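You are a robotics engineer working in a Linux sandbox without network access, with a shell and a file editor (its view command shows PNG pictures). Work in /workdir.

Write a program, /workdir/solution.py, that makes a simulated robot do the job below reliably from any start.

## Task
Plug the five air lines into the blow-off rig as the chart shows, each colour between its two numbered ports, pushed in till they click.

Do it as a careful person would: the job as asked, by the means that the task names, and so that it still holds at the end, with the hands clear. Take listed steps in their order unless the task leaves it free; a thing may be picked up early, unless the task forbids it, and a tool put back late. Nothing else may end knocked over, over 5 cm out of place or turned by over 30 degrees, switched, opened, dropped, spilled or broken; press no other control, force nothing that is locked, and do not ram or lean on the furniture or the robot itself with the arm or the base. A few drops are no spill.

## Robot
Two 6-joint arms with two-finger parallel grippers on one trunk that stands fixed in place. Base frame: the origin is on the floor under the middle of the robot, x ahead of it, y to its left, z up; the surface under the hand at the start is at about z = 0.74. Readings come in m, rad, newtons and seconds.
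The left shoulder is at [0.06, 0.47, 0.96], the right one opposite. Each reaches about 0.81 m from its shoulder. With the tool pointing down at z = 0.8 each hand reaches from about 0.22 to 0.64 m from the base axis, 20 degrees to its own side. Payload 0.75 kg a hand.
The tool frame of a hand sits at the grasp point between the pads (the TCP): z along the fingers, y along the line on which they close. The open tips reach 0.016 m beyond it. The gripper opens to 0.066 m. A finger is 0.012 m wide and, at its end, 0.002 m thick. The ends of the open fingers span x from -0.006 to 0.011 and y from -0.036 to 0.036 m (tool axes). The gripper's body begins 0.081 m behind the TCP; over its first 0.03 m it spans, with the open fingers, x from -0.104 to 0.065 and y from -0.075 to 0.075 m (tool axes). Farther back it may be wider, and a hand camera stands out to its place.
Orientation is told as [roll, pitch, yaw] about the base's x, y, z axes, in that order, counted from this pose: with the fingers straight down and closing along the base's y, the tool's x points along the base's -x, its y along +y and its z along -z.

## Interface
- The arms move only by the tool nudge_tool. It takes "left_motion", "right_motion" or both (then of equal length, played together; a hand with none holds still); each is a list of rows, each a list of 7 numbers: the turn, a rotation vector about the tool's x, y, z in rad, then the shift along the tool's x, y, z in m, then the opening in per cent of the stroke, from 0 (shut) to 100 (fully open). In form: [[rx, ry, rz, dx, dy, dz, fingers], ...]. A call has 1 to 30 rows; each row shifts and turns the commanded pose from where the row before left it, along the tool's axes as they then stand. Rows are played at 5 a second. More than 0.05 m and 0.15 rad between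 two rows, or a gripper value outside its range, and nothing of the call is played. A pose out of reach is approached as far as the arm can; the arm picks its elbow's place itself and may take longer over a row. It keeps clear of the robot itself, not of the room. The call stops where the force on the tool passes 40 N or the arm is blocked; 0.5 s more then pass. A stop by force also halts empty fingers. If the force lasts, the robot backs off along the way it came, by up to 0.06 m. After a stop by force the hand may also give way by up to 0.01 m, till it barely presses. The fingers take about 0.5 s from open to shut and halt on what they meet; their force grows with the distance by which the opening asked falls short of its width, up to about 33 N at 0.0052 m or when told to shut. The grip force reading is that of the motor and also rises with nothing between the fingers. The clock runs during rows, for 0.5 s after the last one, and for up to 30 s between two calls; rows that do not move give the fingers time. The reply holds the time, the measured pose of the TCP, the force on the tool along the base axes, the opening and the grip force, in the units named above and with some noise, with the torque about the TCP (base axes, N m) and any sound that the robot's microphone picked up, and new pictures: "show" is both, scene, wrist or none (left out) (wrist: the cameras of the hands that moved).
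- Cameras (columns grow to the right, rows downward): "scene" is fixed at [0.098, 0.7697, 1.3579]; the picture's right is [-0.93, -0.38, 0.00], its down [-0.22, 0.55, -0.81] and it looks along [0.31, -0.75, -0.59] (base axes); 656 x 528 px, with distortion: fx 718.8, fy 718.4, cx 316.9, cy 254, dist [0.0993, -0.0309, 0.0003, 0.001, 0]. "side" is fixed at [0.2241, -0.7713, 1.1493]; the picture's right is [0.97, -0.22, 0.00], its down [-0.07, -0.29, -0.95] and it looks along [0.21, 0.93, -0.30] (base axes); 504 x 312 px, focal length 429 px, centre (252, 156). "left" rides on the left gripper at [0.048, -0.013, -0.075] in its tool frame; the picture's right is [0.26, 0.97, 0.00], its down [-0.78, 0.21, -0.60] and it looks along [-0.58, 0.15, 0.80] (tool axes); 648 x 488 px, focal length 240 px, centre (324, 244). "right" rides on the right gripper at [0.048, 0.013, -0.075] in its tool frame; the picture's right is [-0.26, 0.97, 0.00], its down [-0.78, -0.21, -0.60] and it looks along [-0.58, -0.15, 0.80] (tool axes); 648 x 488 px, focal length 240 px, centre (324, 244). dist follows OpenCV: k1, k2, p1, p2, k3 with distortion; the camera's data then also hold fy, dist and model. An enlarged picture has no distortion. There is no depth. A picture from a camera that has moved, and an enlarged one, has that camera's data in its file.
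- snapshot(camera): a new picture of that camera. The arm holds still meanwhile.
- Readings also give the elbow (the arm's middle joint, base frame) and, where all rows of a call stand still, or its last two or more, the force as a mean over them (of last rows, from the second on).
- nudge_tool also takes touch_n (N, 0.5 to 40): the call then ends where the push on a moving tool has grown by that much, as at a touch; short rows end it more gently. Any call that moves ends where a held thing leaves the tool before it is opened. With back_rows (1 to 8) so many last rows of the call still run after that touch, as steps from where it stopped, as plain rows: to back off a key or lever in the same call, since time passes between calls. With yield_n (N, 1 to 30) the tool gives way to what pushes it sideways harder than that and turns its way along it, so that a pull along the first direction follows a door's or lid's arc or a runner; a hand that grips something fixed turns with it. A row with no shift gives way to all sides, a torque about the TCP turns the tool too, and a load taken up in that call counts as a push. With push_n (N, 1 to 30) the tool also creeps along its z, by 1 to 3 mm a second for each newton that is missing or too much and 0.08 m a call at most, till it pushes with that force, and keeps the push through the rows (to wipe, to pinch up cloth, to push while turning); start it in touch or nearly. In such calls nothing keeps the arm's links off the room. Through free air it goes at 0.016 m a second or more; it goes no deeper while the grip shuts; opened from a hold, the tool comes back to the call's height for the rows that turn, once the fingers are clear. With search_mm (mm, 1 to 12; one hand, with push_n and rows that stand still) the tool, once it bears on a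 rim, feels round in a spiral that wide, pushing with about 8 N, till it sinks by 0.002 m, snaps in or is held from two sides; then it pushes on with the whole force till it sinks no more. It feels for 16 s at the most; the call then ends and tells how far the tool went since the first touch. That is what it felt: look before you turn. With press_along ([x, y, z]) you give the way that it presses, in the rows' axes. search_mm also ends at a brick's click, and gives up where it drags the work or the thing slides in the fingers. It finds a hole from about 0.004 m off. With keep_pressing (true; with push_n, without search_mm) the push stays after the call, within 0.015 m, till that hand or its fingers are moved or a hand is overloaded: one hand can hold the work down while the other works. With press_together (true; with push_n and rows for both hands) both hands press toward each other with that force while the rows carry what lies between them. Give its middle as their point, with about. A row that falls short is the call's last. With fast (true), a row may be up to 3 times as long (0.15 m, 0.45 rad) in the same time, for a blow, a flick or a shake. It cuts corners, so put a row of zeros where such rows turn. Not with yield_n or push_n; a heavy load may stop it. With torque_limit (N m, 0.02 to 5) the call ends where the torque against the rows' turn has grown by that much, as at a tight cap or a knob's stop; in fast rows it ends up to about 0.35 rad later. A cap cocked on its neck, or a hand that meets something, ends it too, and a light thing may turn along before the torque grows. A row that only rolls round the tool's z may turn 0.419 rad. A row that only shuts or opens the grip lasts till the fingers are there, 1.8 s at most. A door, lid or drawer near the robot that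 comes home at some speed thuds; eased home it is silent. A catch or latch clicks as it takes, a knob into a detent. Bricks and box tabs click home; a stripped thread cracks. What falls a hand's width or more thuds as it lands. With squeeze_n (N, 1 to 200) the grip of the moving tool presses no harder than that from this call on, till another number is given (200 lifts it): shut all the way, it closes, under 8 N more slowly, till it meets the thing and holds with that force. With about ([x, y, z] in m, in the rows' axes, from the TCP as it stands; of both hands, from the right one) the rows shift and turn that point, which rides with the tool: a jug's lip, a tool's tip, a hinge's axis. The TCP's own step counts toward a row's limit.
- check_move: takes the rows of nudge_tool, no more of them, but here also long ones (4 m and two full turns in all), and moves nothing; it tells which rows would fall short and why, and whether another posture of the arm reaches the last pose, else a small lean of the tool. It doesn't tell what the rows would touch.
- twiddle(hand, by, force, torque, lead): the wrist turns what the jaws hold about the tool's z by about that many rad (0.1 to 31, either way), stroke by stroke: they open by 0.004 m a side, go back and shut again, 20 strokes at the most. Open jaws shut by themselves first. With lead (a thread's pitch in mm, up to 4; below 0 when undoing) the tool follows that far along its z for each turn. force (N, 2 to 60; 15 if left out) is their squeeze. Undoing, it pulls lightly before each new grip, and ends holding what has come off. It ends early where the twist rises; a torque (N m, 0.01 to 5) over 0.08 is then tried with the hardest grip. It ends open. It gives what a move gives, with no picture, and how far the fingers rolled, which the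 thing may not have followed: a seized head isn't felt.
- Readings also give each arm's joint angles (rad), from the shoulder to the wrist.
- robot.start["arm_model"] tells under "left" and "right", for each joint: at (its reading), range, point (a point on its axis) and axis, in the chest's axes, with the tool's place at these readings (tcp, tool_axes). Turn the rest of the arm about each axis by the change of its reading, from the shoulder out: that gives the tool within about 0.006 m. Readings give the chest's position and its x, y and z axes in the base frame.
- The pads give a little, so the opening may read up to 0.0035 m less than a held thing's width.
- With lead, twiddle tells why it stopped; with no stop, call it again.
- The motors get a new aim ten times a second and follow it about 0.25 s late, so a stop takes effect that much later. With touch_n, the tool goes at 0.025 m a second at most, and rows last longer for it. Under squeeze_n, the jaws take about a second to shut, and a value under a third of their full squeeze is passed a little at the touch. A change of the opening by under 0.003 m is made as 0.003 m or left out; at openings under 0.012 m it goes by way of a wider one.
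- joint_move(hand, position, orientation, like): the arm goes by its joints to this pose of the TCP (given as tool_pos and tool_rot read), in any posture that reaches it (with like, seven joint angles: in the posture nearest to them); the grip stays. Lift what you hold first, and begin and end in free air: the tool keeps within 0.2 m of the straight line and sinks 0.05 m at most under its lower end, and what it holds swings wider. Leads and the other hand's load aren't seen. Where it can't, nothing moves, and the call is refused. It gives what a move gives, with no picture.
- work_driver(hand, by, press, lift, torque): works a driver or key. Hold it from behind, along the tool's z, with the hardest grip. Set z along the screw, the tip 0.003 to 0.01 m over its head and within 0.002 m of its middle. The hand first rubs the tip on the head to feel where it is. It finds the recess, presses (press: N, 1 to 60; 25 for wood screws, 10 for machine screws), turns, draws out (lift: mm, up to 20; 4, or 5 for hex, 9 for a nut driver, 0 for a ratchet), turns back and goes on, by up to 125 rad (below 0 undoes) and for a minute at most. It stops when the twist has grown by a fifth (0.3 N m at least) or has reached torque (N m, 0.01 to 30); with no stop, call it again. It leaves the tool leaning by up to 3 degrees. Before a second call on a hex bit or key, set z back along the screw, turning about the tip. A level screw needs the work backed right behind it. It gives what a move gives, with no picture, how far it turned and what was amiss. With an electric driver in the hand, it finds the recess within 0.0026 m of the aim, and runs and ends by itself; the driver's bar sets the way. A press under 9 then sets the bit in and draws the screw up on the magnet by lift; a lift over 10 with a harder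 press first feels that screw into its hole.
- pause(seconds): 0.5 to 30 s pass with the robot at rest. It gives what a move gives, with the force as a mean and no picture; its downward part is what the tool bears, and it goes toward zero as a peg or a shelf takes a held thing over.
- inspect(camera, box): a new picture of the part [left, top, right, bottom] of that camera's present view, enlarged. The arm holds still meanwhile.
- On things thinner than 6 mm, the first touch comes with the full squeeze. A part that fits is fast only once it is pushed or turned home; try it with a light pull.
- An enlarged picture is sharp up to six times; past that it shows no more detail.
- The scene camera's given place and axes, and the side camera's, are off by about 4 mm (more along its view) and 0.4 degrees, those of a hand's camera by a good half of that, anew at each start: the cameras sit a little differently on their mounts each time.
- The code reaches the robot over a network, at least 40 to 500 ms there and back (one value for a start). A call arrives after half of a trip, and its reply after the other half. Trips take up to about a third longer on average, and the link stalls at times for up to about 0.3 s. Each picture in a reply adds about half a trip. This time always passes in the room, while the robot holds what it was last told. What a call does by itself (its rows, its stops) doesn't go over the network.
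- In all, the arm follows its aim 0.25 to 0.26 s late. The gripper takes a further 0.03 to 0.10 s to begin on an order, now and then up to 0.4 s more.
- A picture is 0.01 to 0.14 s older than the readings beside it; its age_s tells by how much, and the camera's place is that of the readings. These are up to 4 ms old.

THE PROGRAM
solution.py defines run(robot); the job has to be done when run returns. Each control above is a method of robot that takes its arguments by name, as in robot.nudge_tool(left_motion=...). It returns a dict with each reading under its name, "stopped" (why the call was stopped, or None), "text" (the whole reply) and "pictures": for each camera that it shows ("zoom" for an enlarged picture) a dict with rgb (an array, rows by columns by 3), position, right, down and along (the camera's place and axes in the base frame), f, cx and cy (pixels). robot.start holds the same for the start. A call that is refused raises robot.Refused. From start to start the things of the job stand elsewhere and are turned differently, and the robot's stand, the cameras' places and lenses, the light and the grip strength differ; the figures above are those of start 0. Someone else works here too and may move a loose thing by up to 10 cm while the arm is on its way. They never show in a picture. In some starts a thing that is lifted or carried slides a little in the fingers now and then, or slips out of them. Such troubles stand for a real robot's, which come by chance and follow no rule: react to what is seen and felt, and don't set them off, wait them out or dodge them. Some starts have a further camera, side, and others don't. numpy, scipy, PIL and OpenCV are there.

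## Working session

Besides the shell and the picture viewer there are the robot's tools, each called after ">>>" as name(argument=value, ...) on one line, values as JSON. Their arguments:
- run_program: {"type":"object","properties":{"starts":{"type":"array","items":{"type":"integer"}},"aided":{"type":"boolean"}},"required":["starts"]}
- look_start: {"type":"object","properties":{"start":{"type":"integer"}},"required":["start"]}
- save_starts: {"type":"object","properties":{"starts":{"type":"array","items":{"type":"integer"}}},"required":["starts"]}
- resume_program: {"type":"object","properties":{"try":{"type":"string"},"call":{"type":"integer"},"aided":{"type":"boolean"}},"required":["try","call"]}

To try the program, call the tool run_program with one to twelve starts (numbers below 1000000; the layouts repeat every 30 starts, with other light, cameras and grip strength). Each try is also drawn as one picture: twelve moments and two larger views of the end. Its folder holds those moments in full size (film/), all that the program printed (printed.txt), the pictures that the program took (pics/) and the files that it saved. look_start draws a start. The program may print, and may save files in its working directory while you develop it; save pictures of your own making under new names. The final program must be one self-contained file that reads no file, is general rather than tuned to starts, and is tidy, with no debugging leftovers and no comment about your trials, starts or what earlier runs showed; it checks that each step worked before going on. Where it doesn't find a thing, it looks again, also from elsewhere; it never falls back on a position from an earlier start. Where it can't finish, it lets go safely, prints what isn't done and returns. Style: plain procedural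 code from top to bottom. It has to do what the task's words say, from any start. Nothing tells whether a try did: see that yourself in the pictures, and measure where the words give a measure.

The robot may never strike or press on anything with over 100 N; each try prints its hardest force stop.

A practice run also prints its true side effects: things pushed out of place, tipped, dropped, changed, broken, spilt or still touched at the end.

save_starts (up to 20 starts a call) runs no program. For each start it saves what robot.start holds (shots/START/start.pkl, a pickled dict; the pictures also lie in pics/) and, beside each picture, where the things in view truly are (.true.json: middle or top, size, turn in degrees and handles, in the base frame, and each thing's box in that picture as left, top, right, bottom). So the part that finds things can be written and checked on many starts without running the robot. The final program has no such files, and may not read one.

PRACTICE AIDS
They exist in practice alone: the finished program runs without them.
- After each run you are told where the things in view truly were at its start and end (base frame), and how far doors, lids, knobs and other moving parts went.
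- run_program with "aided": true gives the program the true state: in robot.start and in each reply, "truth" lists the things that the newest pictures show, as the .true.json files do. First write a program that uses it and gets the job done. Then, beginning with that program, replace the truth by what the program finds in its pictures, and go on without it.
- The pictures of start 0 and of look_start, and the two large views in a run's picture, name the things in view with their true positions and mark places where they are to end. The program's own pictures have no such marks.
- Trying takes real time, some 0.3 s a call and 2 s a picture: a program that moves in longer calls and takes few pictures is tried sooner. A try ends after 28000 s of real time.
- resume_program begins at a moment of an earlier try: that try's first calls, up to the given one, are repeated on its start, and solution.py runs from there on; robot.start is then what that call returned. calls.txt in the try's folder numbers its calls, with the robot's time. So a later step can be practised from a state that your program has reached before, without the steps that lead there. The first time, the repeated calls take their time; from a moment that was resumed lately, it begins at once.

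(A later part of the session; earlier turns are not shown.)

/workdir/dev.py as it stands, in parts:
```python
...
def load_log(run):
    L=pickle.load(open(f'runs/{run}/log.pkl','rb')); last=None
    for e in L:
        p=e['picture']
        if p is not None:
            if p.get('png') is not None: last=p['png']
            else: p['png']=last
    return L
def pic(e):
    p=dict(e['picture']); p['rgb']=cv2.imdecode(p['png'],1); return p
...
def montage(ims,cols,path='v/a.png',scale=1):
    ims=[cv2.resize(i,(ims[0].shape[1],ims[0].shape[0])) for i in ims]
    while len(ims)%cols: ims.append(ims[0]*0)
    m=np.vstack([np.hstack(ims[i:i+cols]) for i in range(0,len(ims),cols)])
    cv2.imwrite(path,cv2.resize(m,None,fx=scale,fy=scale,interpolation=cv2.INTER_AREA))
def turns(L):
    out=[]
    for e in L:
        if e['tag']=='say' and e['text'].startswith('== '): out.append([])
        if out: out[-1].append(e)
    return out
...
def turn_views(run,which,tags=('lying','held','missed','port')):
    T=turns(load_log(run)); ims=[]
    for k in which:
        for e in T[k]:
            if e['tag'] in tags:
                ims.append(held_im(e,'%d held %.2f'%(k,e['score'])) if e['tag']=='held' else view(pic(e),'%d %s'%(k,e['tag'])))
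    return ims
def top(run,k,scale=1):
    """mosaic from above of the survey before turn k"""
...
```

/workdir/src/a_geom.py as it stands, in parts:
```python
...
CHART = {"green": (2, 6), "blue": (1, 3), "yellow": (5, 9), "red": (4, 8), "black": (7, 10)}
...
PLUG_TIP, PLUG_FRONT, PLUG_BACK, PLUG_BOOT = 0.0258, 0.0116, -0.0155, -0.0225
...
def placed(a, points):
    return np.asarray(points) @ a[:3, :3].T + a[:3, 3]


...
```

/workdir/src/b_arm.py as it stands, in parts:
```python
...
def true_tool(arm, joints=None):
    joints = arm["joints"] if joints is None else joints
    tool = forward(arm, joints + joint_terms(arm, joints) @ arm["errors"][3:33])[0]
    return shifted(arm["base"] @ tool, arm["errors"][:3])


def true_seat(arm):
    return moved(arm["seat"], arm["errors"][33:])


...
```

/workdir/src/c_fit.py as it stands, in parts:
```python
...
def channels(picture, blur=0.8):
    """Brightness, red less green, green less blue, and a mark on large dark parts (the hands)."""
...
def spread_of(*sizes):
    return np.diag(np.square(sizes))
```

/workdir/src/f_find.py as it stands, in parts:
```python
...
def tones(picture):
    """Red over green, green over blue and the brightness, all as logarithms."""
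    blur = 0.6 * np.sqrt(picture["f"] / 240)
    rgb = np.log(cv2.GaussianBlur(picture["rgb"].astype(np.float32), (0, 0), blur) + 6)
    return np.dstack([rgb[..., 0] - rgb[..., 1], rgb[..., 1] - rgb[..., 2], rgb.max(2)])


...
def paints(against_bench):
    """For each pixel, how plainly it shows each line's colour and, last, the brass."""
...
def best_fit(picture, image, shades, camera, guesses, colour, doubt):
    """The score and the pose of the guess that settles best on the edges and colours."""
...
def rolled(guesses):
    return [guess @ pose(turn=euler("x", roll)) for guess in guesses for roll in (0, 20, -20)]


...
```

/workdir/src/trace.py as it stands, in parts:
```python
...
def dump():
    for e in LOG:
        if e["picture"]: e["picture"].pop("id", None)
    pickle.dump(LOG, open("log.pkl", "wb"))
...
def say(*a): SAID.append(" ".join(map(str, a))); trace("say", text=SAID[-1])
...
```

```bash
cd /workdir && cat exp6.py | head -30; head -c 600 expush.py; sed -n '557,562p' runs/024_start6/calls.txt | cut -c1-150; python3 - <<'EOF'
from dev import *
for r in ('024_start6','024_start18','024_start5','024_start15','024_start21','024_start24'):
    t=open(f'runs/{r}/say.txt').read().split('\n')
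    import re
    out=[]
    for b in open(f'runs/{r}/say.txt').read().split('\n== ')[1:]:
        L=b.split('\n'); base=None; prev=None
        if L[0].startswith('check'): continue
        for l in L:
            w=l.split()
            if w and (w[0]=='near' or w[0].startswith('push')):
                f=eval(re.findall(r'\[[^\]]*\]',l)[2])
                if w[0]=='near': base=f
                elif 'snap' in l: out.append(f'{L[0].split()[2]}{L[0].split()[3][0]}:{-base[0]:.0f}>{-prev[0]:.0f}')
                prev=f
    print(r,*out)
EOF
```

```text
def side_zoom(robot, arm, port, tag):
    p = pickle.load(open("/workdir/shots/0/start.pkl", "rb"))["pictures"]["side"]
    c = project(p, from_camera(camera_pose(p), placed(inverse(arm["base"]), np.array([-0.025, PORT_Y[port], 0.005]))))
    box = [int(c[0] - 32), int(c[1] - 20), int(c[0] + 32), int(c[1] + 20)]
    trace("side", arm, robot.inspect(camera="side", box=box)["pictures"]["zoom"], text=tag)
def hand_zoom(robot, arm, port, tag):
    picture = close_look(robot, arm, true_tool(arm) @ true_seat(arm), np.r_[plug_box(in_port(port, 0.008)), port_box(port)])
    locate_camera(arm, picture); trace("side", arm, picture, text=tag)
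def behind_hold(held):
    a, b = from_camera(held, np.array([[-0.003, 0, 0.016], [-0.029, 0, -0.047]]))
    edge = a + (b - a) * (-a[2] / (b - a)[2])
    return held @ pose(X * (edge[0] - PLUG_BACK))
def from_behind(robot, arm, held, port, look=False, top=30):
    enter(robot, arm, held, port); lead = arm["aim"] - arm["joints"]
    for push in np.arange(2.5, 15.1, 2.5):
        aside = tip_offset(arm, held, port) * [0, 1, 1]
        nudge(robot, arm, 0.0007 * X - 0.7 * aside, 2.5 * X - 800 * aside); show(arm, held, port, push)
        if tip_offset(arm, held, port)[0] > 0.0075: break
    depth = tip_offset(arm, held, port)[0] - 0.0005
    ease_off(robot, arm); set_grip(robot, arm, 40)
    if look: side_zoom(robot, arm, port, "released")
    pusher = behind_hold(held); tip = placed(pusher, X * PLUG_TIP)
    goal = joints_for(arm, shifted(true_tool(arm), -tip_offset(arm, pusher, port) + (depth - 0.013) * X + 0.002 * Z))
    aims = [leading(arm, arm["joints"] + (goal - arm["joints"]) * t, straight(arm, -X)) for t in np.linspace(0, 1, 5)]
    send(robot, arm, [forward(arm, a)[0] for a in aims], loaded=True); show(arm, pusher, port, "back")
    send(robot, arm, [forward(arm, arm["joints"] + lead)[0]], loaded=True); show(arm, pusher, port, "led")
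    hand_zoom(robot, arm, port, "back")
    for d in (0.009, 0.006, 0.004):
        glide(robot, arm, tip, np.array([depth - d, PORT_Y[port], 0]), 1); show(arm, pusher, port, "near")

def restore(robot, path, index):
    e = pickle.load(open(path, "rb"))[index]
    arm = e["arm"]; arm["reply"] = robot.start
    arm["lens"] = pickle.load(open("/workdir/shots/0/start.pkl", "rb"))["pictures"][arm["hand"]]
    return arm, e["plug"], e["port"]
K_OLD, K_NEW = np.array([140.0, 210.0, 400.0, 60.0, 145.0, 30.0]), np.array([150.0, 215.0, 470.0, 56.0, 130.0, 30.0])
def snapped(arm): return "snap" in arm["reply"]["text"]
def enter(robot, arm, held, port):
    show(arm, held, port, "start")
    for depth in (0.001, 0.004):
        slide(robot, arm, (X * depth - tip_offset(arm, held, po557 956.9 s nudge_tool
558 956.9 s snapshot
559 957.8 s snapshot
560 961.2 s nudge_tool
561 961.3 s snapshot
562 963.8 s nudge_tool
024_start6 1l:10>31 6l:16>31 2l:11>32 3l:11>29 5l:12>31 4l:12>27 8r:14>24 9r:13>27 10r:12>27
024_start18 3l:10>20 6l:13>31 2l:10>26 1l:10>27 5r:13>28 4r:13>22 9r:11>25 8r:11>28 7r:10>23 10r:10>37
024_start5 1l:10>27 3l:10>27 4l:10>26 8l:10>25 5l:10>24 9l:11>22 6l:10>25 2l:9>22
024_start15 1l:11>25 5l:12>28 6l:10>29 2l:11>24 3l:11>28 4l:12>22 8l:12>32 9l:16>25 10r:11>26 7l:14>32
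024_start21 6l:11>25 2l:10>26 10r:11>35 1l:10>23 3l:12>25 5l:11>28 9r:14>28 4l:10>30 8r:13>31 7r:15>27
024_start24 6l:16>24 2l:12>27 1l:11>28 3l:14>32 5l:16>33 9r:10>25 4l:15>30 8r:12>29 7r:13>23 10r:12>25
```

```bash
cd /workdir && python3 - <<'EOF'
from dev import *
ims=turn_views('024_start21',[9,10,12,13],tags=('lying','held','missed'))
print(len(ims)); montage(ims[:24],6,scale=0.42)
EOF
awk '/^== 9 /,/^== 14 /' runs/024_start21/say.txt | grep -v "push\|near\|back\|over\|width"| cut -c1-150 | head -90
```

```text
26
== 9 red 4 left plug 20 0 [-144.0, 24.9, -31.3] 57  cost 0.4 t 601.6 call 434
 lying [([-0.1, 1.2, -1.8], [0.0, 0.7, -0.3])]
 at grasp [1.6, -0.0, 0.5] [0.2, -0.7, 0.0] [13.8, -18.4, 7.1]
TROUBLE 9 4 the fingers missed the plug
 {4: [-127.5, 38.4, 40], 8: [-95.5, -132.0, -6], 7: [-65.9, -210.7, -1]}
== 10 red 4 left plug 20 0 [-127.5, 38.4, -32.8] 40  cost 0.2 t 770.1 call 455
 lying [([-1.8, 1.7, 0.3], [-0.6, -1.6, 0.1])]
 at grasp [1.4, -0.2, -0.0] [-0.1, -0.3, 0.1] [-9.9, 15.4, 3.9]
 held 0.39 [-0.5, 0.8, 1.3] [-3.1, -0.6, 0.3] [] tip [-114.1, 53.1, 17.0] [38.4, 1.9]
 roll 0 0.0 [0.77, 0.7, 1.46, -0.33, 0.74, 0.9]
 held 0.49 [0.5, -0.1, -0.8] [-0.3, 0.7, 0.2] [(37, 0.75, [0.1, 0.2, 0.0])] tip [-32.1, -13.4, 5.6] [-0.2, -1.1]
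 held 0.41 [0.4, -0.1, -0.5] [0.2, -0.2, -0.2] [(29, 0.59, [-0.5, -0.4, -0.2])] tip [-12.6, -5.0, 2.1] [-0.4, -0.7]
 held 0.36 [0.1, -0.0, -0.1] [0.2, 0.0, -0.2] [(22, 0.5, [-0.1, -0.0, 0.2])] tip [-4.6, -3.1, 0.7] [-0.7, -0.8]
   start [-4.6, -3.1, 0.7] [-0.7, -0.8] [-10.8, -1.5, 3.0] [0.16, 0.17, 0.21] [-8.0, 12.0, -4.7, -9.0, 5.2, -6.1]  []
   in [-0.8, -3.0, 0.2] [-0.8, -0.7] [-14.09, -0.41, 3.31] [-0.28, -0.23, 0.02] [-12.5, 14.2, -10.1, -8.3, 11.2, -9.6]  []
   in [-0.8, -3.2, -3.2] [-1.4, -1.3] [-20.58, 2.45, 5.33] [-0.23, -0.21, -0.12] [-20.3, 11.3, -13.4, -11.3, 6.0, -4.7]  []
   feed [-0.5, -2.6, -3.6] [-1.7, -1.6] [-12.23, -10.66, 2.5] [-0.21, 0.21, 0.06] [-33.9, -2.7, -9.5, -29.6, 5.9, 5.7]  []
   feed [-0.6, -2.0, -3.3] [-2.2, -1.7] [-16.15, -12.53, -1.96] [-0.21, -0.02, -0.17] [-48.7, -16.2, -8.9, -36.9, 4.0, 9.6]  []
   feed [-0.5, -0.6, -3.5] [-2.1, -1.8] [-11.31, -19.33, -4.83] [-0.58, 0.25, 0.03] [-60.9, -29.2, -9.4, -41.1, 1.4, 4.3]  []
   feed [-0.5, -0.5, -3.3] [-2.2, -1.8] [-11.27, -22.45, -8.01] [-0.37, 0.36, 0.09] [-69.1, -40.4, -15.8, -46.3, 4.7, 3.0]  []
   feed [-0.4, -0.2, -2.7] [-2.6, -1.7] [-17.78, -19.62, -11.04] [-0.47, 0.22, 0.09] [-77.3, -50.9, -20.8, -48.4, 4.1, 5.2]  []
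NOENTRY 4
 held 0.32 [-1.0, 0.3, 1.8] [-0.7, 1.5, 0.6] [(20, 0.49, [-0.1, 0.2, 0.1])] tip [-9.0, 0.3, -1.9] [-2.4, -3.2]
 roll 0 0.0 [0.75, 0.69, 1.49, -0.41, 0.7, 0.96]
 held 0.28 [0.1, 0.0, -0.1] [-0.2, 0.1, 0.1] [(16, 0.7, [0.0, -0.1, 0.1])] tip [-20.6, 2.5, 1.4] [0.5, -0.0]
 held 0.34 [-0.3, 0.1, 0.5] [-0.0, -0.9, -0.4] [(22, 0.51, [-0.2, 0.1, 0.1])] tip [-10.3, 1.3, 0.1] [0.7, 0.9]
 held 0.25 [0.4, -0.1, -0.6] [-0.0, 0.8, 0.3] [(19, 0.48, [-0.1, -0.0, 0.2])] tip [-3.4, 0.5, -0.2] [0.5, -0.1]
   start [-3.4, 0.5, -0.2] [0.5, -0.1] [-12.5, 6.2, 1.4] [-0.31, -0.25, -0.1] [7.7, 7.8, -5.5, -0.2, 2.2, -2.0]  []
   in [0.6, 0.1, 0.6] [0.4, -0.1] [-12.32, 6.67, 2.26] [-0.33, -0.26, -0.07] [7.4, 10.1, -7.4, -0.6, 2.1, -1.0]  []
   in [3.3, -0.3, -0.0] [0.4, -0.2] [-13.62, 7.53, 3.41] [-0.25, -0.25, -0.05] [6.3, 9.9, -7.2, -2.2, 0.1, -1.7]  []
   feed [4.0, -0.0, -0.0] [0.2, -0.1] [-15.92, 6.42, 3.59] [-0.07, -0.07, 0.04] [-0.6, 8.6, -9.2, -3.9, -1.8, 0.7]  []
   feed [5.6, -0.1, -0.3] [0.2, -0.4] [-19.39, 7.88, 3.96] [-0.2, -0.18, -0.04] [-4.1, 3.3, -2.7, -15.2, -9.5, 8.7]  []
   feed [7.8, 0.1, -0.1] [0.3, -0.2] [-15.37, 4.26, 2.26] [-0.12, 0.25, 0.11] [-8.4, -0.7, -1.6, -18.4, -9.2, 6.1]  []
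 {8: [-100.8, -130.3, -59], 7: [-70.6, -213.1, -1]}
== 11 red 8 right plug 25 0 [-100.8, -130.3, -32.8] -59  cost 0.2 t 732.5 call 527
 lying [([2.8, 4.3, -0.0], [0.5, 2.0, 0.3])]
 at grasp [0.9, -0.2, -1.0] [-0.1, -0.3, 0.1] [-13.7, -19.1, 6.5]
 held 0.51 [1.1, -0.1, 0.1] [2.0, -2.8, -0.5] [] tip [-97.0, -131.2, 17.1] [-49.5, 2.1]
 roll 12 0.08 [0.81, 0.79, 1.32, -0.28, 0.63, 1.03]
 held 0.56 [0.0, -0.0, 0.1] [0.2, 0.1, 0.3] [(47, 0.67, [-0.2, 0.3, 0.2])] tip [-20.4, 1.8, 6.0] [-0.3, -0.0]
 held 0.58 [-0.0, 0.0, 0.0] [-0.1, -0.0, 0.1] [(51, 0.66, [-0.1, -0.1, 0.2])] tip [-10.6, -0.3, -0.1] [-0.4, -0.1]
 held 0.42 [-0.1, -0.0, 0.2] [0.0, -0.3, -0.2] [(51, 0.61, [-0.0, -0.2, 0.3])] tip [-2.5, 0.1, -0.6] [-0.3, 0.1]
   start [-2.5, 0.1, -0.6] [-0.3, 0.1] [-14.5, -13.6, 3.3] [0.2, -0.23, 0.05] [-2.3, 8.7, -0.3, -7.4, -3.7, 6.8]  []
   in [0.8, 0.2, 0.4] [-0.4, 0.2] [-15.01, -14.23, 3.04] [0.2, -0.24, 0.06] [-3.2, 9.4, 0.3, -6.0, -5.7, 3.2]  []
   in [3.7, -0.2, -0.4] [-0.4, 0.2] [-15.29, -14.19, 2.61] [0.14, -0.19, 0.04] [-3.3, 10.0, -2.9, -5.1, -3.3, 1.9]  []
   feed [4.9, -0.2, -0.2] [-0.4, 0.0] [-17.83, -15.03, 2.83] [0.25, -0.17, 0.03] [-8.7, 5.4, 1.1, -11.7, -11.8, 6.5]  []
   feed [5.6, -0.1, -0.5] [-0.3, 0.0] [-20.63, -15.4, 2.41] [0.28, -0.07, 0.02] [-15.2, 2.4, 0.6, -14.9, -15.2, 7.4]  []
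   feed [8.2, -0.3, -0.2] [-0.2, 0.2] [-15.37, -7.87, 1.04] [-0.31, 0.36, 0.07] [-17.9, -1.7, 0.1, -23.4, -11.0, 14.4]  []
 {7: [-66.6, -210.6, -2]}
== 12 black 7 right plug 30 0 [-66.6, -210.6, -32.9] -2  cost 0.5 t 942.7 call 579
 lying [([0.3, 0.1, -0.5], [-0.2, 0.2, 0.9])]
 at grasp [0.8, 0.2, -0.3] [0.9, -0.5, 0.3] [1.8, 3.4, 3.5]
 held 0.43 [-0.8, -0.0, -0.4] [0.9, -1.8, -1.0] [] tip [-59.7, -207.4, 25.8] [-0.5, 1.0]
 roll 22 0.38 [0.88, 0.87, 1.26, -0.45, 0.46, 1.32]
 held 0.31 [-0.4, -0.1, 0.8] [0.3, -0.4, -0.0] [(28, 0.76, [-0.0, 0.2, -0.0])] tip [-20.1, -1.7, -2.7] [-0.1, 0.4]
 held 0.3 [-0.1, -0.1, 0.1] [0.3, -0.1, -0.4] [(28, 0.63, [0.1, 0.0, -0.0])] tip [-10.3, 0.4, 0.6] [0.1, 0.6]
 held 0.22 [-2.1, -0.2, 1.3] [-0.4, -16.8, -2.6] [(22, 0.55, [-0.2, 0.0, -0.0])] tip [-1.7, -2.1, 7.0] [-3.7, 16.8]
   start [-1.7, -2.1, 7.0] [-3.7, 16.8] [-14.7, -15.1, 4.4] [0.19, -0.19, 0.08] [-2.9, 3.4, -1.1, -3.2, 0.7, 6.8]  []
   in [1.3, -0.6, 2.0] [-3.8, 16.8] [-13.98, -16.62, 3.94] [0.17, -0.16, 0.12] [-3.1, 2.0, 1.3, -1.7, -1.0, 4.0]  []
   in [3.1, -0.6, 0.8] [-3.8, 16.8] [-15.29, -16.73, 4.31] [0.21, -0.17, 0.09] [-3.8, 5.0, -3.6, -0.8, -0.8, 1.8]  []
   feed [3.2, -0.0, -0.1] [-3.7, 16.7] [-18.17, -17.52, 5.77] [0.15, -0.05, 0.07] [-10.2, 6.0, -6.4, -8.3, -1.0, 6.6]  []
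   feed [3.0, 0.6, -0.8] [-3.7, 16.7] [-21.64, -17.7, 5.48] [0.29, -0.06, 0.09] [-21.3, 2.3, -5.6, -2.8, -5.9, -2.5]  []
   feed [3.1, 0.8, -1.0] [-3.4, 16.5] [-20.04, -11.27, 4.98] [-0.09, -0.06, 0.06] [-29.9, -1.4, -7.1, -20.3, -5.3, 12.9]  []
   feed [3.1, 1.0, -1.2] [-3.0, 16.5] [-26.77, -15.33, 3.43] [0.17, -0.14, 0.18] [-41.2, -7.3, -5.4, -27.0, -9.9, 19.4]  []
   feed [3.1, 0.8, -1.0] [-3.1, 16.5] [-30.39, -15.5, 2.23] [0.33, 0.11, 0.26] [-54.0, -13.3, -3.1, -26.9, -16.7, 13.2]  []
NOENTRY 7
 held 0.31 [2.4, 0.2, -1.7] [0.3, 17.1, 2.4] [(24, 0.73, [0.2, -0.1, 0.3])] tip [-13.8, 1.5, -7.7] [1.1, -0.1]
 roll 22 0.39 [0.89, 0.86, 1.26, -0.44, 0.47, 1.33]
 held 0.36 [0.1, 0.0, -0.1] [-0.3, -0.2, -0.1] [(31, 0.76, [0.0, 0.1, -0.1])] tip [-22.8, 1.0, 4.1] [0.2, 0.5]
 held 0.29 [0.1, 0.0, -0.2] [-0.4, 0.4, 0.2] [(18, 0.5, [-0.0, 0.0, 0.1])] tip [-9.3, 0.5, 0.7] [0.4, 0.4]
 held 0.22 [-1.9, -0.4, 1.3] [2.2, -15.8, -2.6] [(17, 0.48, [-0.0, -0.0, -0.0])] tip [-2.2, -2.0, 7.0] [-4.1, 15.4]
   start [-2.2, -2.0, 7.0] [-4.1, 15.4] [-12.7, -14.8, 4.0] [0.2, -0.18, 0.09] [-6.2, 10.0, -4.5, 3.7, 4.8, -3.5]  []
   in [1.6, -1.4, 1.8] [-4.1, 15.3] [-14.27, -16.44, 3.84] [0.2, -0.15, 0.14] [-4.9, 9.5, -4.3, 3.6, 3.6, -2.4]  []
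   in [2.3, -0.4, -0.4] [-4.1, 15.2] [-16.67, -17.99, 4.98] [0.2, -0.18, 0.12] [-6.9, 11.0, -9.4, 4.8, 4.1, -5.7]  []
   feed [2.6, 0.5, -0.9] [-3.8, 14.8] [-18.26, -16.25, 5.05] [0.01, 0.07, -0.04] [-13.0, 5.5, -3.2, -17.4, -6.9, 14.3]  []
   feed [2.6, 0.7, -1.1] [-4.0, 14.6] [-22.08, -17.47, 4.85] [0.07, 0.13, -0.02] [-23.9, -0.8, 1.0, -23.9, -15.2, 11.2]  []
   feed [2.7, 0.9, -1.1] [-3.9, 14.7] [-20.77, -11.78, 3.34] [0.19, 0.09, 0.06] [-35.4, -6.0, -0.7, -23.0, -14.9, 6.9]  []
   feed [2.7, 0.9, -1.3] [-3.7, 14.6] [-22.0, -6.25, 3.22] [-0.04, 0.13, 0.01] [-46.0, -11.4, -0.6, -33.9, -16.8, 15.1]  []
   feed [2.7, 1.1, -1.3] [-3.6, 14.7] [-18.68, 1.36, 1.37] [-0.24, 0.43, -0.12] [-58.1, -17.0, -3.1, -33.4, -14.7, 10.9]  []
NOENTRY 7
 held 0.32 [1.7, 0.3, -0.8] [-1.5, 15.3, 2.4] [(31, 0.73, [0.0, 0.1, 0.2])] tip [-12.4, 2.4, -6.7] [0.8, -0.2]
TROUBLE 12 7 the plug did not go into its port
 {7: [-103.9, 8.5, 58]}
== 13 black 7 right plug 30 0 [-103.9, 8.5, -32.3] 58  cost 0.6 t 1027.1 call 644
 lying [([5.1, -8.7, -1.0], [-1.4, -0.7, -2.2])]
 at grasp [0.1, -0.2, 0.1] [0.0, -0.2, 0.1] [-10.4, -13.9, 5.0]
 held 0.5 [-1.2, 0.1, -0.7] [0.2, -3.5, -0.6] [] tip [-93.8, 4.5, 22.2] [47.8, 0.0]
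 roll 22 0.39 [0.88, 0.86, 1.26, -0.47, 0.47, 1.36]
 held 0.35 [0.0, -0.1, 0.2] [-0.2, -0.1, -0.5] [(21, 0.64, [-0.3, 0.1, -0.2])] tip [-20.7, -1.7, 1.6] [-0.3, 0.3]
 held 0.31 [-0.1, 0.1, -0.1] [0.2, 0.6, 0.3] [(27, 0.57, [0.1, -0.1, -0.0])] tip [-9.2, -0.2, 0.0] [-0.3, -0.4]
```

View /workdir/v/a.png

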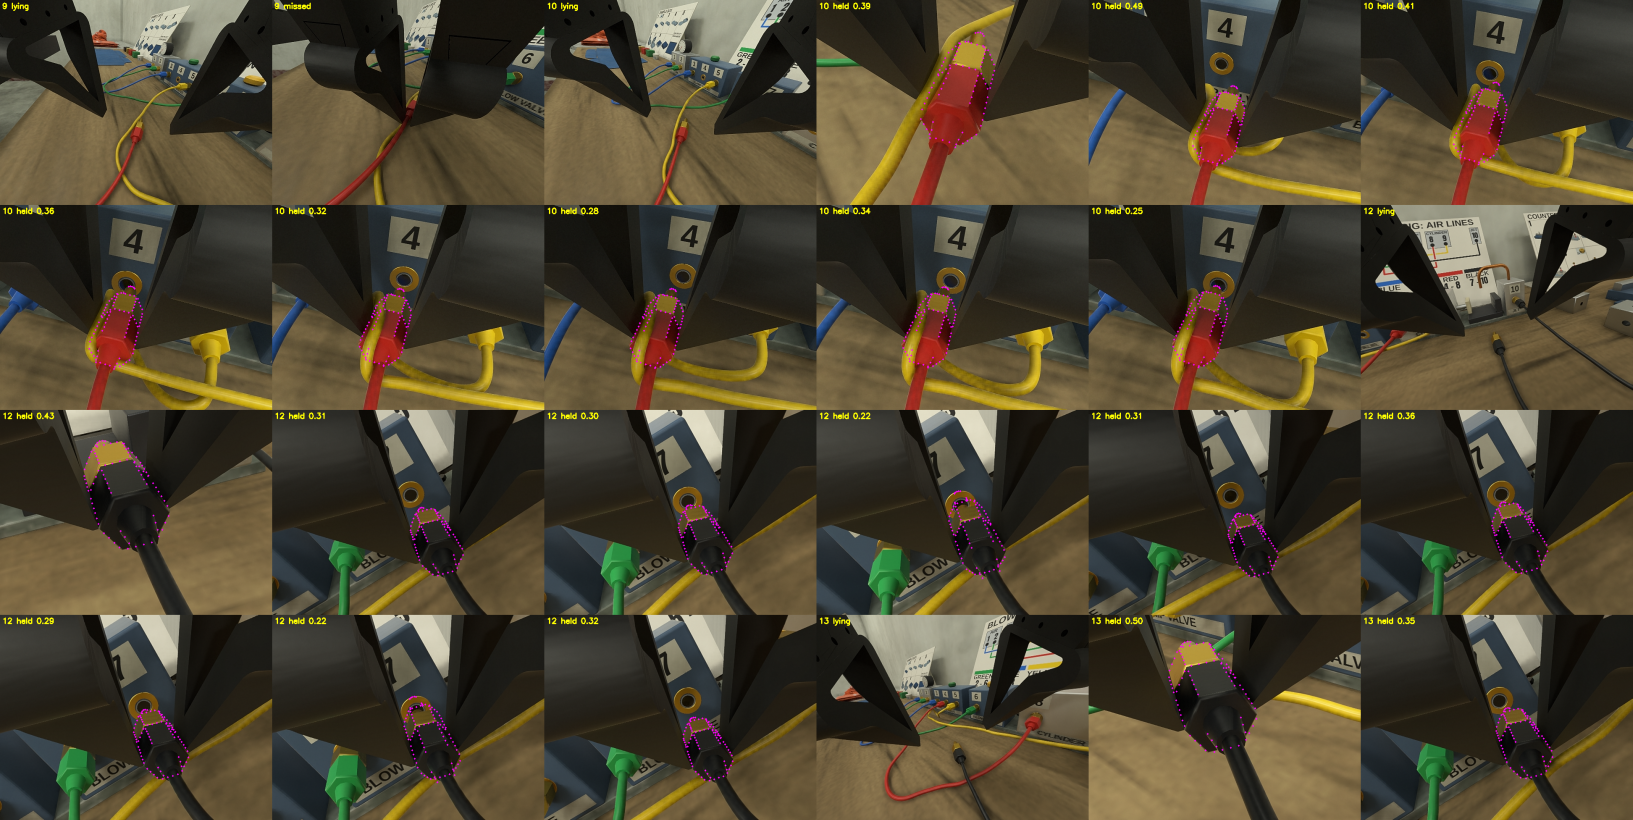

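```bash
cd /workdir && cat > t37.py <<'EOF'
from dev import *
import sys
from multiprocessing import Pool
def one(e):
    arm,picture,held,colour=e['arm'],pic(e),e['before'],e['colour']
    image, shades, seat = channels(picture), paints(tones(picture) - arm["bench"]), true_seat(arm)
    d=spread_of(0.004, 0.001, 0.004, 0.1, 0.15, 0.1)
    s1,p1=best_fit(picture,image,shades,seat,rolled([held]),colour,d)
    s2,p2=best_fit(picture,image,shades,seat,[held],colour,spread_of(0.001, 0.0005, 0.001, 0.03, 0.03, 0.02))
    tip=lambda p: placed(p,X*PLUG_TIP)
    return e['id'],colour,e['port'],round(e['score'],2),round(1000*np.linalg.norm(tip(e['plug'])-tip(held)),1),round(s1,2),round(1000*np.linalg.norm(tip(p1)-tip(held)),1),round(s2,2),round(1000*np.linalg.norm(tip(p2)-tip(held)),1),round(1000*placed(true_tool(arm)@held,X*PLUG_TIP)[0])
if __name__=='__main__':
    E=[]
    for run in sys.argv[1:]:
        for k,T in enumerate(turns(load_log(run))):
            for i,e in enumerate([e for e in T if e['tag']=='held']): e['id']=(run[4:],k,i); E.append(e)
    cv2.setNumThreads(1)
    R=Pool(2).map(one,E); pickle.dump(R,open('held.pkl','wb'))
    for r in R:
        if r[3]<0.27 or (r[2] and r[4]>1.5): print(*r)
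    for c in CHART: print(c,np.percentile([r[3] for r in R if r[1]==c and r[2]],[5,50,95]),np.percentile([r[7] for r in R if r[1]==c and r[2]],[5,50,95]))
EOF
OMP_NUM_THREADS=1 python3 t37.py 024_start{6,18,5,15,21,24}
python3 - <<'EOF'
from dev import *
ims=turn_views('024_start6',[3],tags=('lying','held','missed'))+turn_views('024_start24',[7],tags=('lying','held','missed'))+turn_views('024_start5',[6],tags=('lying','held','missed'))[:7]
print(len(ims)); montage(ims[:12],4,scale=0.6)
EOF
```

```text
('start6', 3, 0) green None 0.17 1.3 0.17 1.3 0.17 1.3 -49
('start18', 5, 2) yellow 5 0.53 2.5 0.53 1.0 0.53 0.5 -10
('start5', 5, 3) yellow 9 0.48 3.6 0.47 0.6 0.47 0.2 -2
('start15', 1, 3) yellow 5 0.44 1.6 0.42 0.5 0.42 0.4 -3
('start21', 10, 4) red 4 0.32 2.6 0.32 2.6 0.29 1.3 -11
('start21', 10, 7) red 4 0.25 0.6 0.25 0.6 0.25 0.6 -3
('start21', 12, 3) black 7 0.22 7.5 0.21 0.2 0.21 0.1 -3
('start21', 12, 4) black 7 0.31 7.5 0.12 1.2 0.12 0.9 -12
('start21', 12, 7) black 7 0.22 6.9 0.21 0.2 0.21 0.1 -4
('start21', 12, 8) black 7 0.32 7.0 0.14 2.1 0.13 1.3 -11
('start21', 13, 3) black 7 0.21 0.1 0.21 0.1 0.21 0.1 -3
('start21', 14, 2) black 7 0.28 2.5 0.26 1.6 0.27 0.4 -10
('start21', 14, 3) black 7 0.22 0.2 0.22 0.2 0.22 0.1 -3
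('start24', 7, 1) red 4 0.09 9.9 0.08 1.8 0.04 0.9 -10
('start24', 8, 2) red 4 0.59 1.9 0.59 1.9 0.54 0.1 -10
green [0.3095 0.455  0.6005] [0.3095 0.455  0.6005]
blue [0.3625 0.51   0.63  ] [0.355 0.505 0.63 ]
yellow [0.3575 0.52   0.63  ] [0.3575 0.515  0.63  ]
red [0.28 0.5  0.61] [0.28 0.5  0.61]
black [0.22 0.4  0.54] [0.21 0.4  0.53]
12
```

View /workdir/v/a.png

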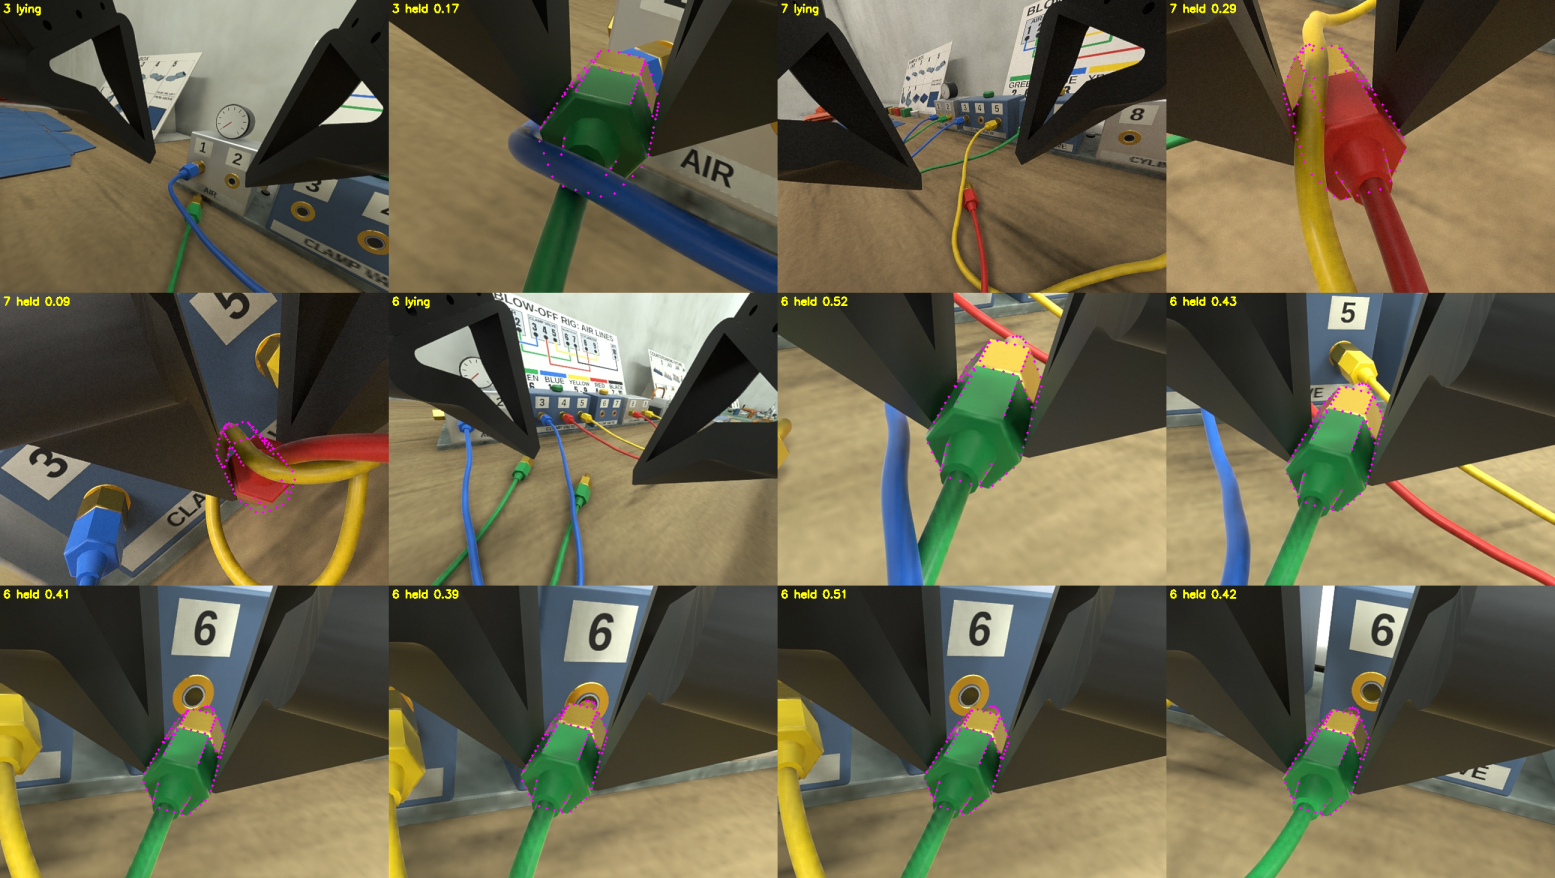

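```bash
cd /workdir && awk '/^== 6 /,/^== 7 /' runs/024_start5/say.txt | grep -v "over\|width"| cut -c1-140 | head -48; grep -h -c "look again" runs/024*/say.txt | tr '\n' ' '; grep -h -A1 "look again" runs/024_start15/say.txt | sed 's/np.float64//g' | cut -c1-250 | head -8;  python3 - <<'EOF'
from dev import *
montage([top('024_start15',1),top('024_start15',9),top('024_start6',2),top('024_start6',5),top('024_start21',3),top('024_start24',3)],2,scale=0.9)
EOF
```

```text
== 6 green 6 left plug 30 0 [-143.1, 182.3, -32.3] -48  cost 0.4 t 610.8 call 337
 lying [([0.1, -0.6, -1.2], [-3.7, 0.3, -0.3])]
 at grasp [1.4, -1.3, 0.5] [-0.2, 0.3, -0.1] [3.1, -3.4, 3.1]
 held 0.52 [-1.7, 0.3, 0.8] [-1.8, -0.7, 0.8] [] tip [-135.9, 174.1, 27.3] [-42.7, 2.1]
 roll 0 0.0 [0.6, 0.13, 2.46, 1.45, 0.04, -1.5]
 held 0.43 [0.0, -0.1, -0.1] [0.2, 0.1, 0.1] [(32, 0.31, [0.7, -0.2, 0.3])] tip [-109.9, 107.0, 32.8] [-33.9, 3.2]
 held 0.41 [0.1, -0.0, -0.2] [-0.2, 0.2, -0.1] [(45, 0.38, [-0.1, -0.4, -0.0])] tip [-11.0, 0.2, -0.7] [-34.3, 3.5]
 held 0.39 [-0.1, 0.1, 0.3] [1.3, -0.5, -0.2] [(46, 0.37, [-0.0, 0.0, 0.1])] tip [-2.0, 0.5, 0.6] [-34.9, 4.0]
   start [-2.0, 0.5, 0.6] [-34.9, 4.0] [-11.9, 7.5, 3.2] [-0.14, -0.25, -0.06] [4.3, 7.5, 3.5, -2.2, -10.0, 5.2]  []
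   in [0.7, -0.1, 0.2] [-34.9, 4.0] [-11.52, 6.88, 3.42] [-0.12, -0.28, -0.06] [3.2, 7.7, 2.9, 1.3, -9.6, 0.9]  []
   in [2.4, -1.7, 0.1] [-35.1, 3.9] [-12.78, 6.56, 3.73] [-0.11, -0.26, -0.1] [-0.9, 8.2, 3.3, 0.7, -12.6, 2.1]  []
   feed [2.5, -1.8, 0.1] [-35.3, 3.9] [-7.76, 0.18, 2.97] [0.14, 0.29, -0.16] [-12.1, 7.0, 3.7, -2.5, -15.2, 5.8]  []
   feed [2.7, -1.9, 0.2] [-35.6, 4.0] [-11.12, -1.76, 2.91] [0.04, 0.01, -0.31] [-22.8, 5.8, 3.0, -19.5, -15.1, 25.3]  []
   feed [2.9, -1.4, -0.1] [-35.8, 3.9] [-19.95, 1.0, 3.98] [-0.19, -0.21, -0.36] [-34.5, 4.6, 4.1, -11.0, -19.9, 19.1]  []
   feed [3.2, -1.5, -0.2] [-36.2, 3.9] [-18.65, -4.63, 4.75] [0.05, 0.23, -0.48] [-43.3, 2.3, 4.3, -29.1, -22.8, 44.3]  []
   feed [3.5, -1.6, -0.4] [-36.5, 3.9] [-22.3, -5.24, 2.58] [-0.22, -0.17, -0.51] [-53.9, -0.7, 4.7, -27.9, -24.9, 45.6]  []
NOENTRY 6
 held 0.51 [-0.5, -0.0, 0.6] [-0.9, -0.2, 2.0] [(42, 0.35, [0.0, -0.5, 0.4])] tip [-13.5, -1.3, -0.2] [-37.2, 4.0]
 roll 0 0.0 [0.87, 0.6, 1.71, -0.7, 0.66, 1.43]
 held 0.42 [0.4, -0.1, -0.5] [0.4, 0.6, -0.2] [(37, 0.4, [-0.1, -0.0, -0.1])] tip [-22.7, 2.7, 1.3] [0.6, -0.9]
 held 0.35 [-0.2, 0.1, 0.4] [-0.4, -0.3, 0.0] [(45, 0.62, [0.3, 0.1, -0.0])] tip [-10.4, -0.6, 0.7] [0.4, -0.5]
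 held 0.31 [0.2, -0.0, -0.4] [0.3, 0.1, -0.2] [(49, 0.58, [-0.1, 0.1, -0.0])] tip [-3.5, -0.7, -0.3] [0.3, -0.5]
   start [-3.5, -0.7, -0.3] [0.3, -0.5] [-10.6, 10.0, 2.4] [-0.15, -0.11, -0.18] [-3.7, 8.8, -6.5, -0.7, -0.9, -0.3]  []
   in [1.7, -0.7, -0.0] [0.4, -0.5] [-10.48, 11.13, 3.03] [-0.22, -0.16, -0.21] [-2.1, 7.7, -3.1, -6.6, -0.4, 4.9]  []
   in [3.8, -0.3, -0.1] [0.4, -0.5] [-12.04, 11.64, 2.88] [-0.21, -0.11, -0.16] [-3.9, 6.3, -1.4, -4.0, -4.2, 1.5]  []
   feed [5.0, -0.4, -0.4] [0.1, -0.8] [-13.55, 9.98, 2.78] [-0.15, -0.11, -0.17] [-7.1, 4.0, 0.7, -21.0, -4.2, 20.7]  []
   feed [5.5, -0.4, -0.4] [0.1, -0.8] [-13.52, 7.4, 2.05] [-0.2, 0.09, -0.08] [-14.1, 1.4, -0.6, -25.6, -4.6, 19.4]  []
   feed [6.0, -0.5, -0.2] [0.0, -0.7] [-13.29, 2.95, 1.38] [0.18, 0.34, 0.15] [-21.5, -0.0, -4.6, -26.8, -1.6, 14.4]  []
   feed [7.7, -0.4, 0.3] [-0.3, -0.4] [-13.61, 2.04, 0.23] [0.05, 0.39, 0.08] [-28.5, -2.7, -4.6, -23.4, -1.5, 13.3]  []
   back [-9.4, 0.5, 0.7] [0.2, -0.2] [-10.3, 10.4, 2.8] [-0.08, 0.06, 0.05] [0.5, 4.4, -3.5, -3.8, 3.5, 1.1]  []
   near [1.4, -0.4, -0.2] [-0.1, -0.0] [-10.3, 11.5, 3.7] [-0.15, -0.16, -0.12] [-1.6, 2.6, 2.1, -1.6, 0.9, 2.1]  []
   push3 [7.1, -0.3, -0.5] [0.1, -0.2] [-14.92, 11.57, 3.08] [-0.19, -0.19, -0.15] [-10.5, 4.4, -3.6, -8.2, -4.1, -1.5]  []
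   push6 [8.6, -0.7, 1.0] [0.1, -0.2] [-18.04, 11.15, 2.76] [-0.24, -0.1, -0.16] [-18.6, 0.8, 1.7, -15.5, -13.9, 0.1]  []
   push9 [9.6, -0.4, 0.9] [-0.0, -0.2] [-15.95, 3.84, 3.93] [0.32, 0.26, 0.07] [-26.3, 3.0, 0.1, -22.3, -14.4, 4.3]  []
   push12 [9.9, -0.7, 0.3] [-0.4, -0.3] [-23.44, 7.67, 5.68] [0.24, 0.13, -0.1] [-34.3, 4.0, -1.4, -30.8, -16.4, 12.7]  []
   push15 [10.1, -0.6, 0.0] [-0.1, -0.3] [-20.71, 0.48, 6.43] [0.23, 0.48, 0.16] [-43.8, 3.6, -3.5, -37.5, -16.3, 5.0]  []
   push18 [10.4, -0.8, -0.4] [-0.7, -0.3] [-26.95, 2.13, 5.41] [0.32, 0.21, -0.15] [-52.7, 2.6, -7.2, -42.1, -15.4, 13.4]  []
   push21 [10.8, -0.8, -0.5] [-0.5, -0.3] [-27.61, -2.23, 7.6] [0.25, 0.61, 0.15] [-62.0, 0.2, -9.5, -49.5, -13.7, 7.9]  []
   push24 [10.9, -0.9, -0.8] [-0.8, -0.3] [-32.25, -0.24, 5.25] [-0.22, 0.42, 0.01] [-72.5, -3.3, -11.6, -53.4, -15.2, 9.6]  []
   push27 [10.9, -1.2, -0.9] [-0.7, -0.3] [-36.12, -0.84, 5.27] [-0.2, 0.52, 0.07] [-84.1, -7.9, -12.2, -58.8, -17.3, 3.5]  []
NOCLICK 6
   back [-8.7, 0.4, 6.3] [0.0, -0.1] [-10.1, 10.6, 2.9] [-0.05, 0.01, 0.0] [1.8, 12.0, -3.0, -9.0, -4.4, 9.0]  []
   near [1.2, 1.3, 0.2] [0.1, -0.2] [-9.8, 8.1, 4.4] [0.29, 0.14, 0.13] [0.6, 7.4, 0.6, -7.2, -8.0, 6.2]  []
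   push4 [10.2, 1.4, -0.6] [0.0, -0.2] [-13.34, 10.19, 4.05] [-0.18, -0.14, -0.18] [-4.0, 0.3, 4.2, -16.6, -5.6, 12.4]  []
   push8 [10.5, 1.0, -1.3] [0.3, -0.2] [-21.83, 13.55, 5.21] [-0.21, -0.04, -0.17] [-11.1, -4.4, -2.2, -19.9, -8.3, 2.5]  []
   push12 [10.8, -0.2, -1.1] [0.3, -0.2] [-25.07, 13.04, 3.26] [-0.09, 0.36, 0.09] [-19.8, -10.4, -7.0, -25.9, -10.8, -1.5]  []
   push16 [15.0, -0.5, 1.7] [0.3, 0.1] [-24.05, 10.86, 2.35] [-0.27, 0.19, 0.01] [-25.6, -15.1, -3.1, -33.7, -12.4, 0.9]  ['heard: snap']
 {2: [-25.6, 236.4, 2], 7: [-70.4, -214.4, -75], 10: [-109.4, -237.6, -75]}
13 0 1 2 0 6 look again [('green', (0.71)), ('yellow', (0.69)), ('blue', (0.67)), ('red', (0.64)), ('green', (0.63)), ('yellow', (0.62)), ('red', (0.57)), ('blue', (0.49)), ('yellow', (0.33))]
 {2: [-56.5, 231.0, 0], 6: [-61.1, 182.5, -5], 1: [-106.9, 127.7, -8], 3: [-124.0, 81.5, -10], 5: [-36.2, 34.6, -34], 9: [-62.8, -6.1, -35], 4: [-36.7, -62.2, 0], 8: [-36.0, -110.1, 0], 7: [-26.9, -255.3, 0], 10: [-25.7, -303.2, 0]}
--
look again [('yellow', (0.68)), ('green', (0.64)), ('blue', (0.63)), ('green', (0.6)), ('red', (0.6)), ('red', (0.59)), ('yellow', (0.58))]
 {2: [-37.8, 226.3, -20], 6: [-39.6, 178.3, -10], 3: [-126.8, 80.7, -38], 5: [-35.5, 33.8, -37], 9: [-62.6, -5.9, -33], 4: [-35.9, -61.8, 0], 8: [-36.3, -110.2, 0], 7: [-26.8, -255.3, 0], 10: [-24.2, -303.3, 0]}
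--
look again [('yellow', (0.72)), ('red', (0.64)), ('blue', (0.64)), ('green', (0.64)), ('green', (0.64)), ('red', (0.55)), ('yellow', (0.29))]
 {2: [-37.6, 226.2, -19], 6: [-39.2, 178.9, -9], 3: [-138.0, 69.7, -59], 9: [-66.8, -3.5, -22], 4: [-36.4, -62.2, 1], 8: [-36.0, -110.0, 0], 7: [-25.8, -255.0, 0], 10: [-24.1, -303.2, 0]}
```

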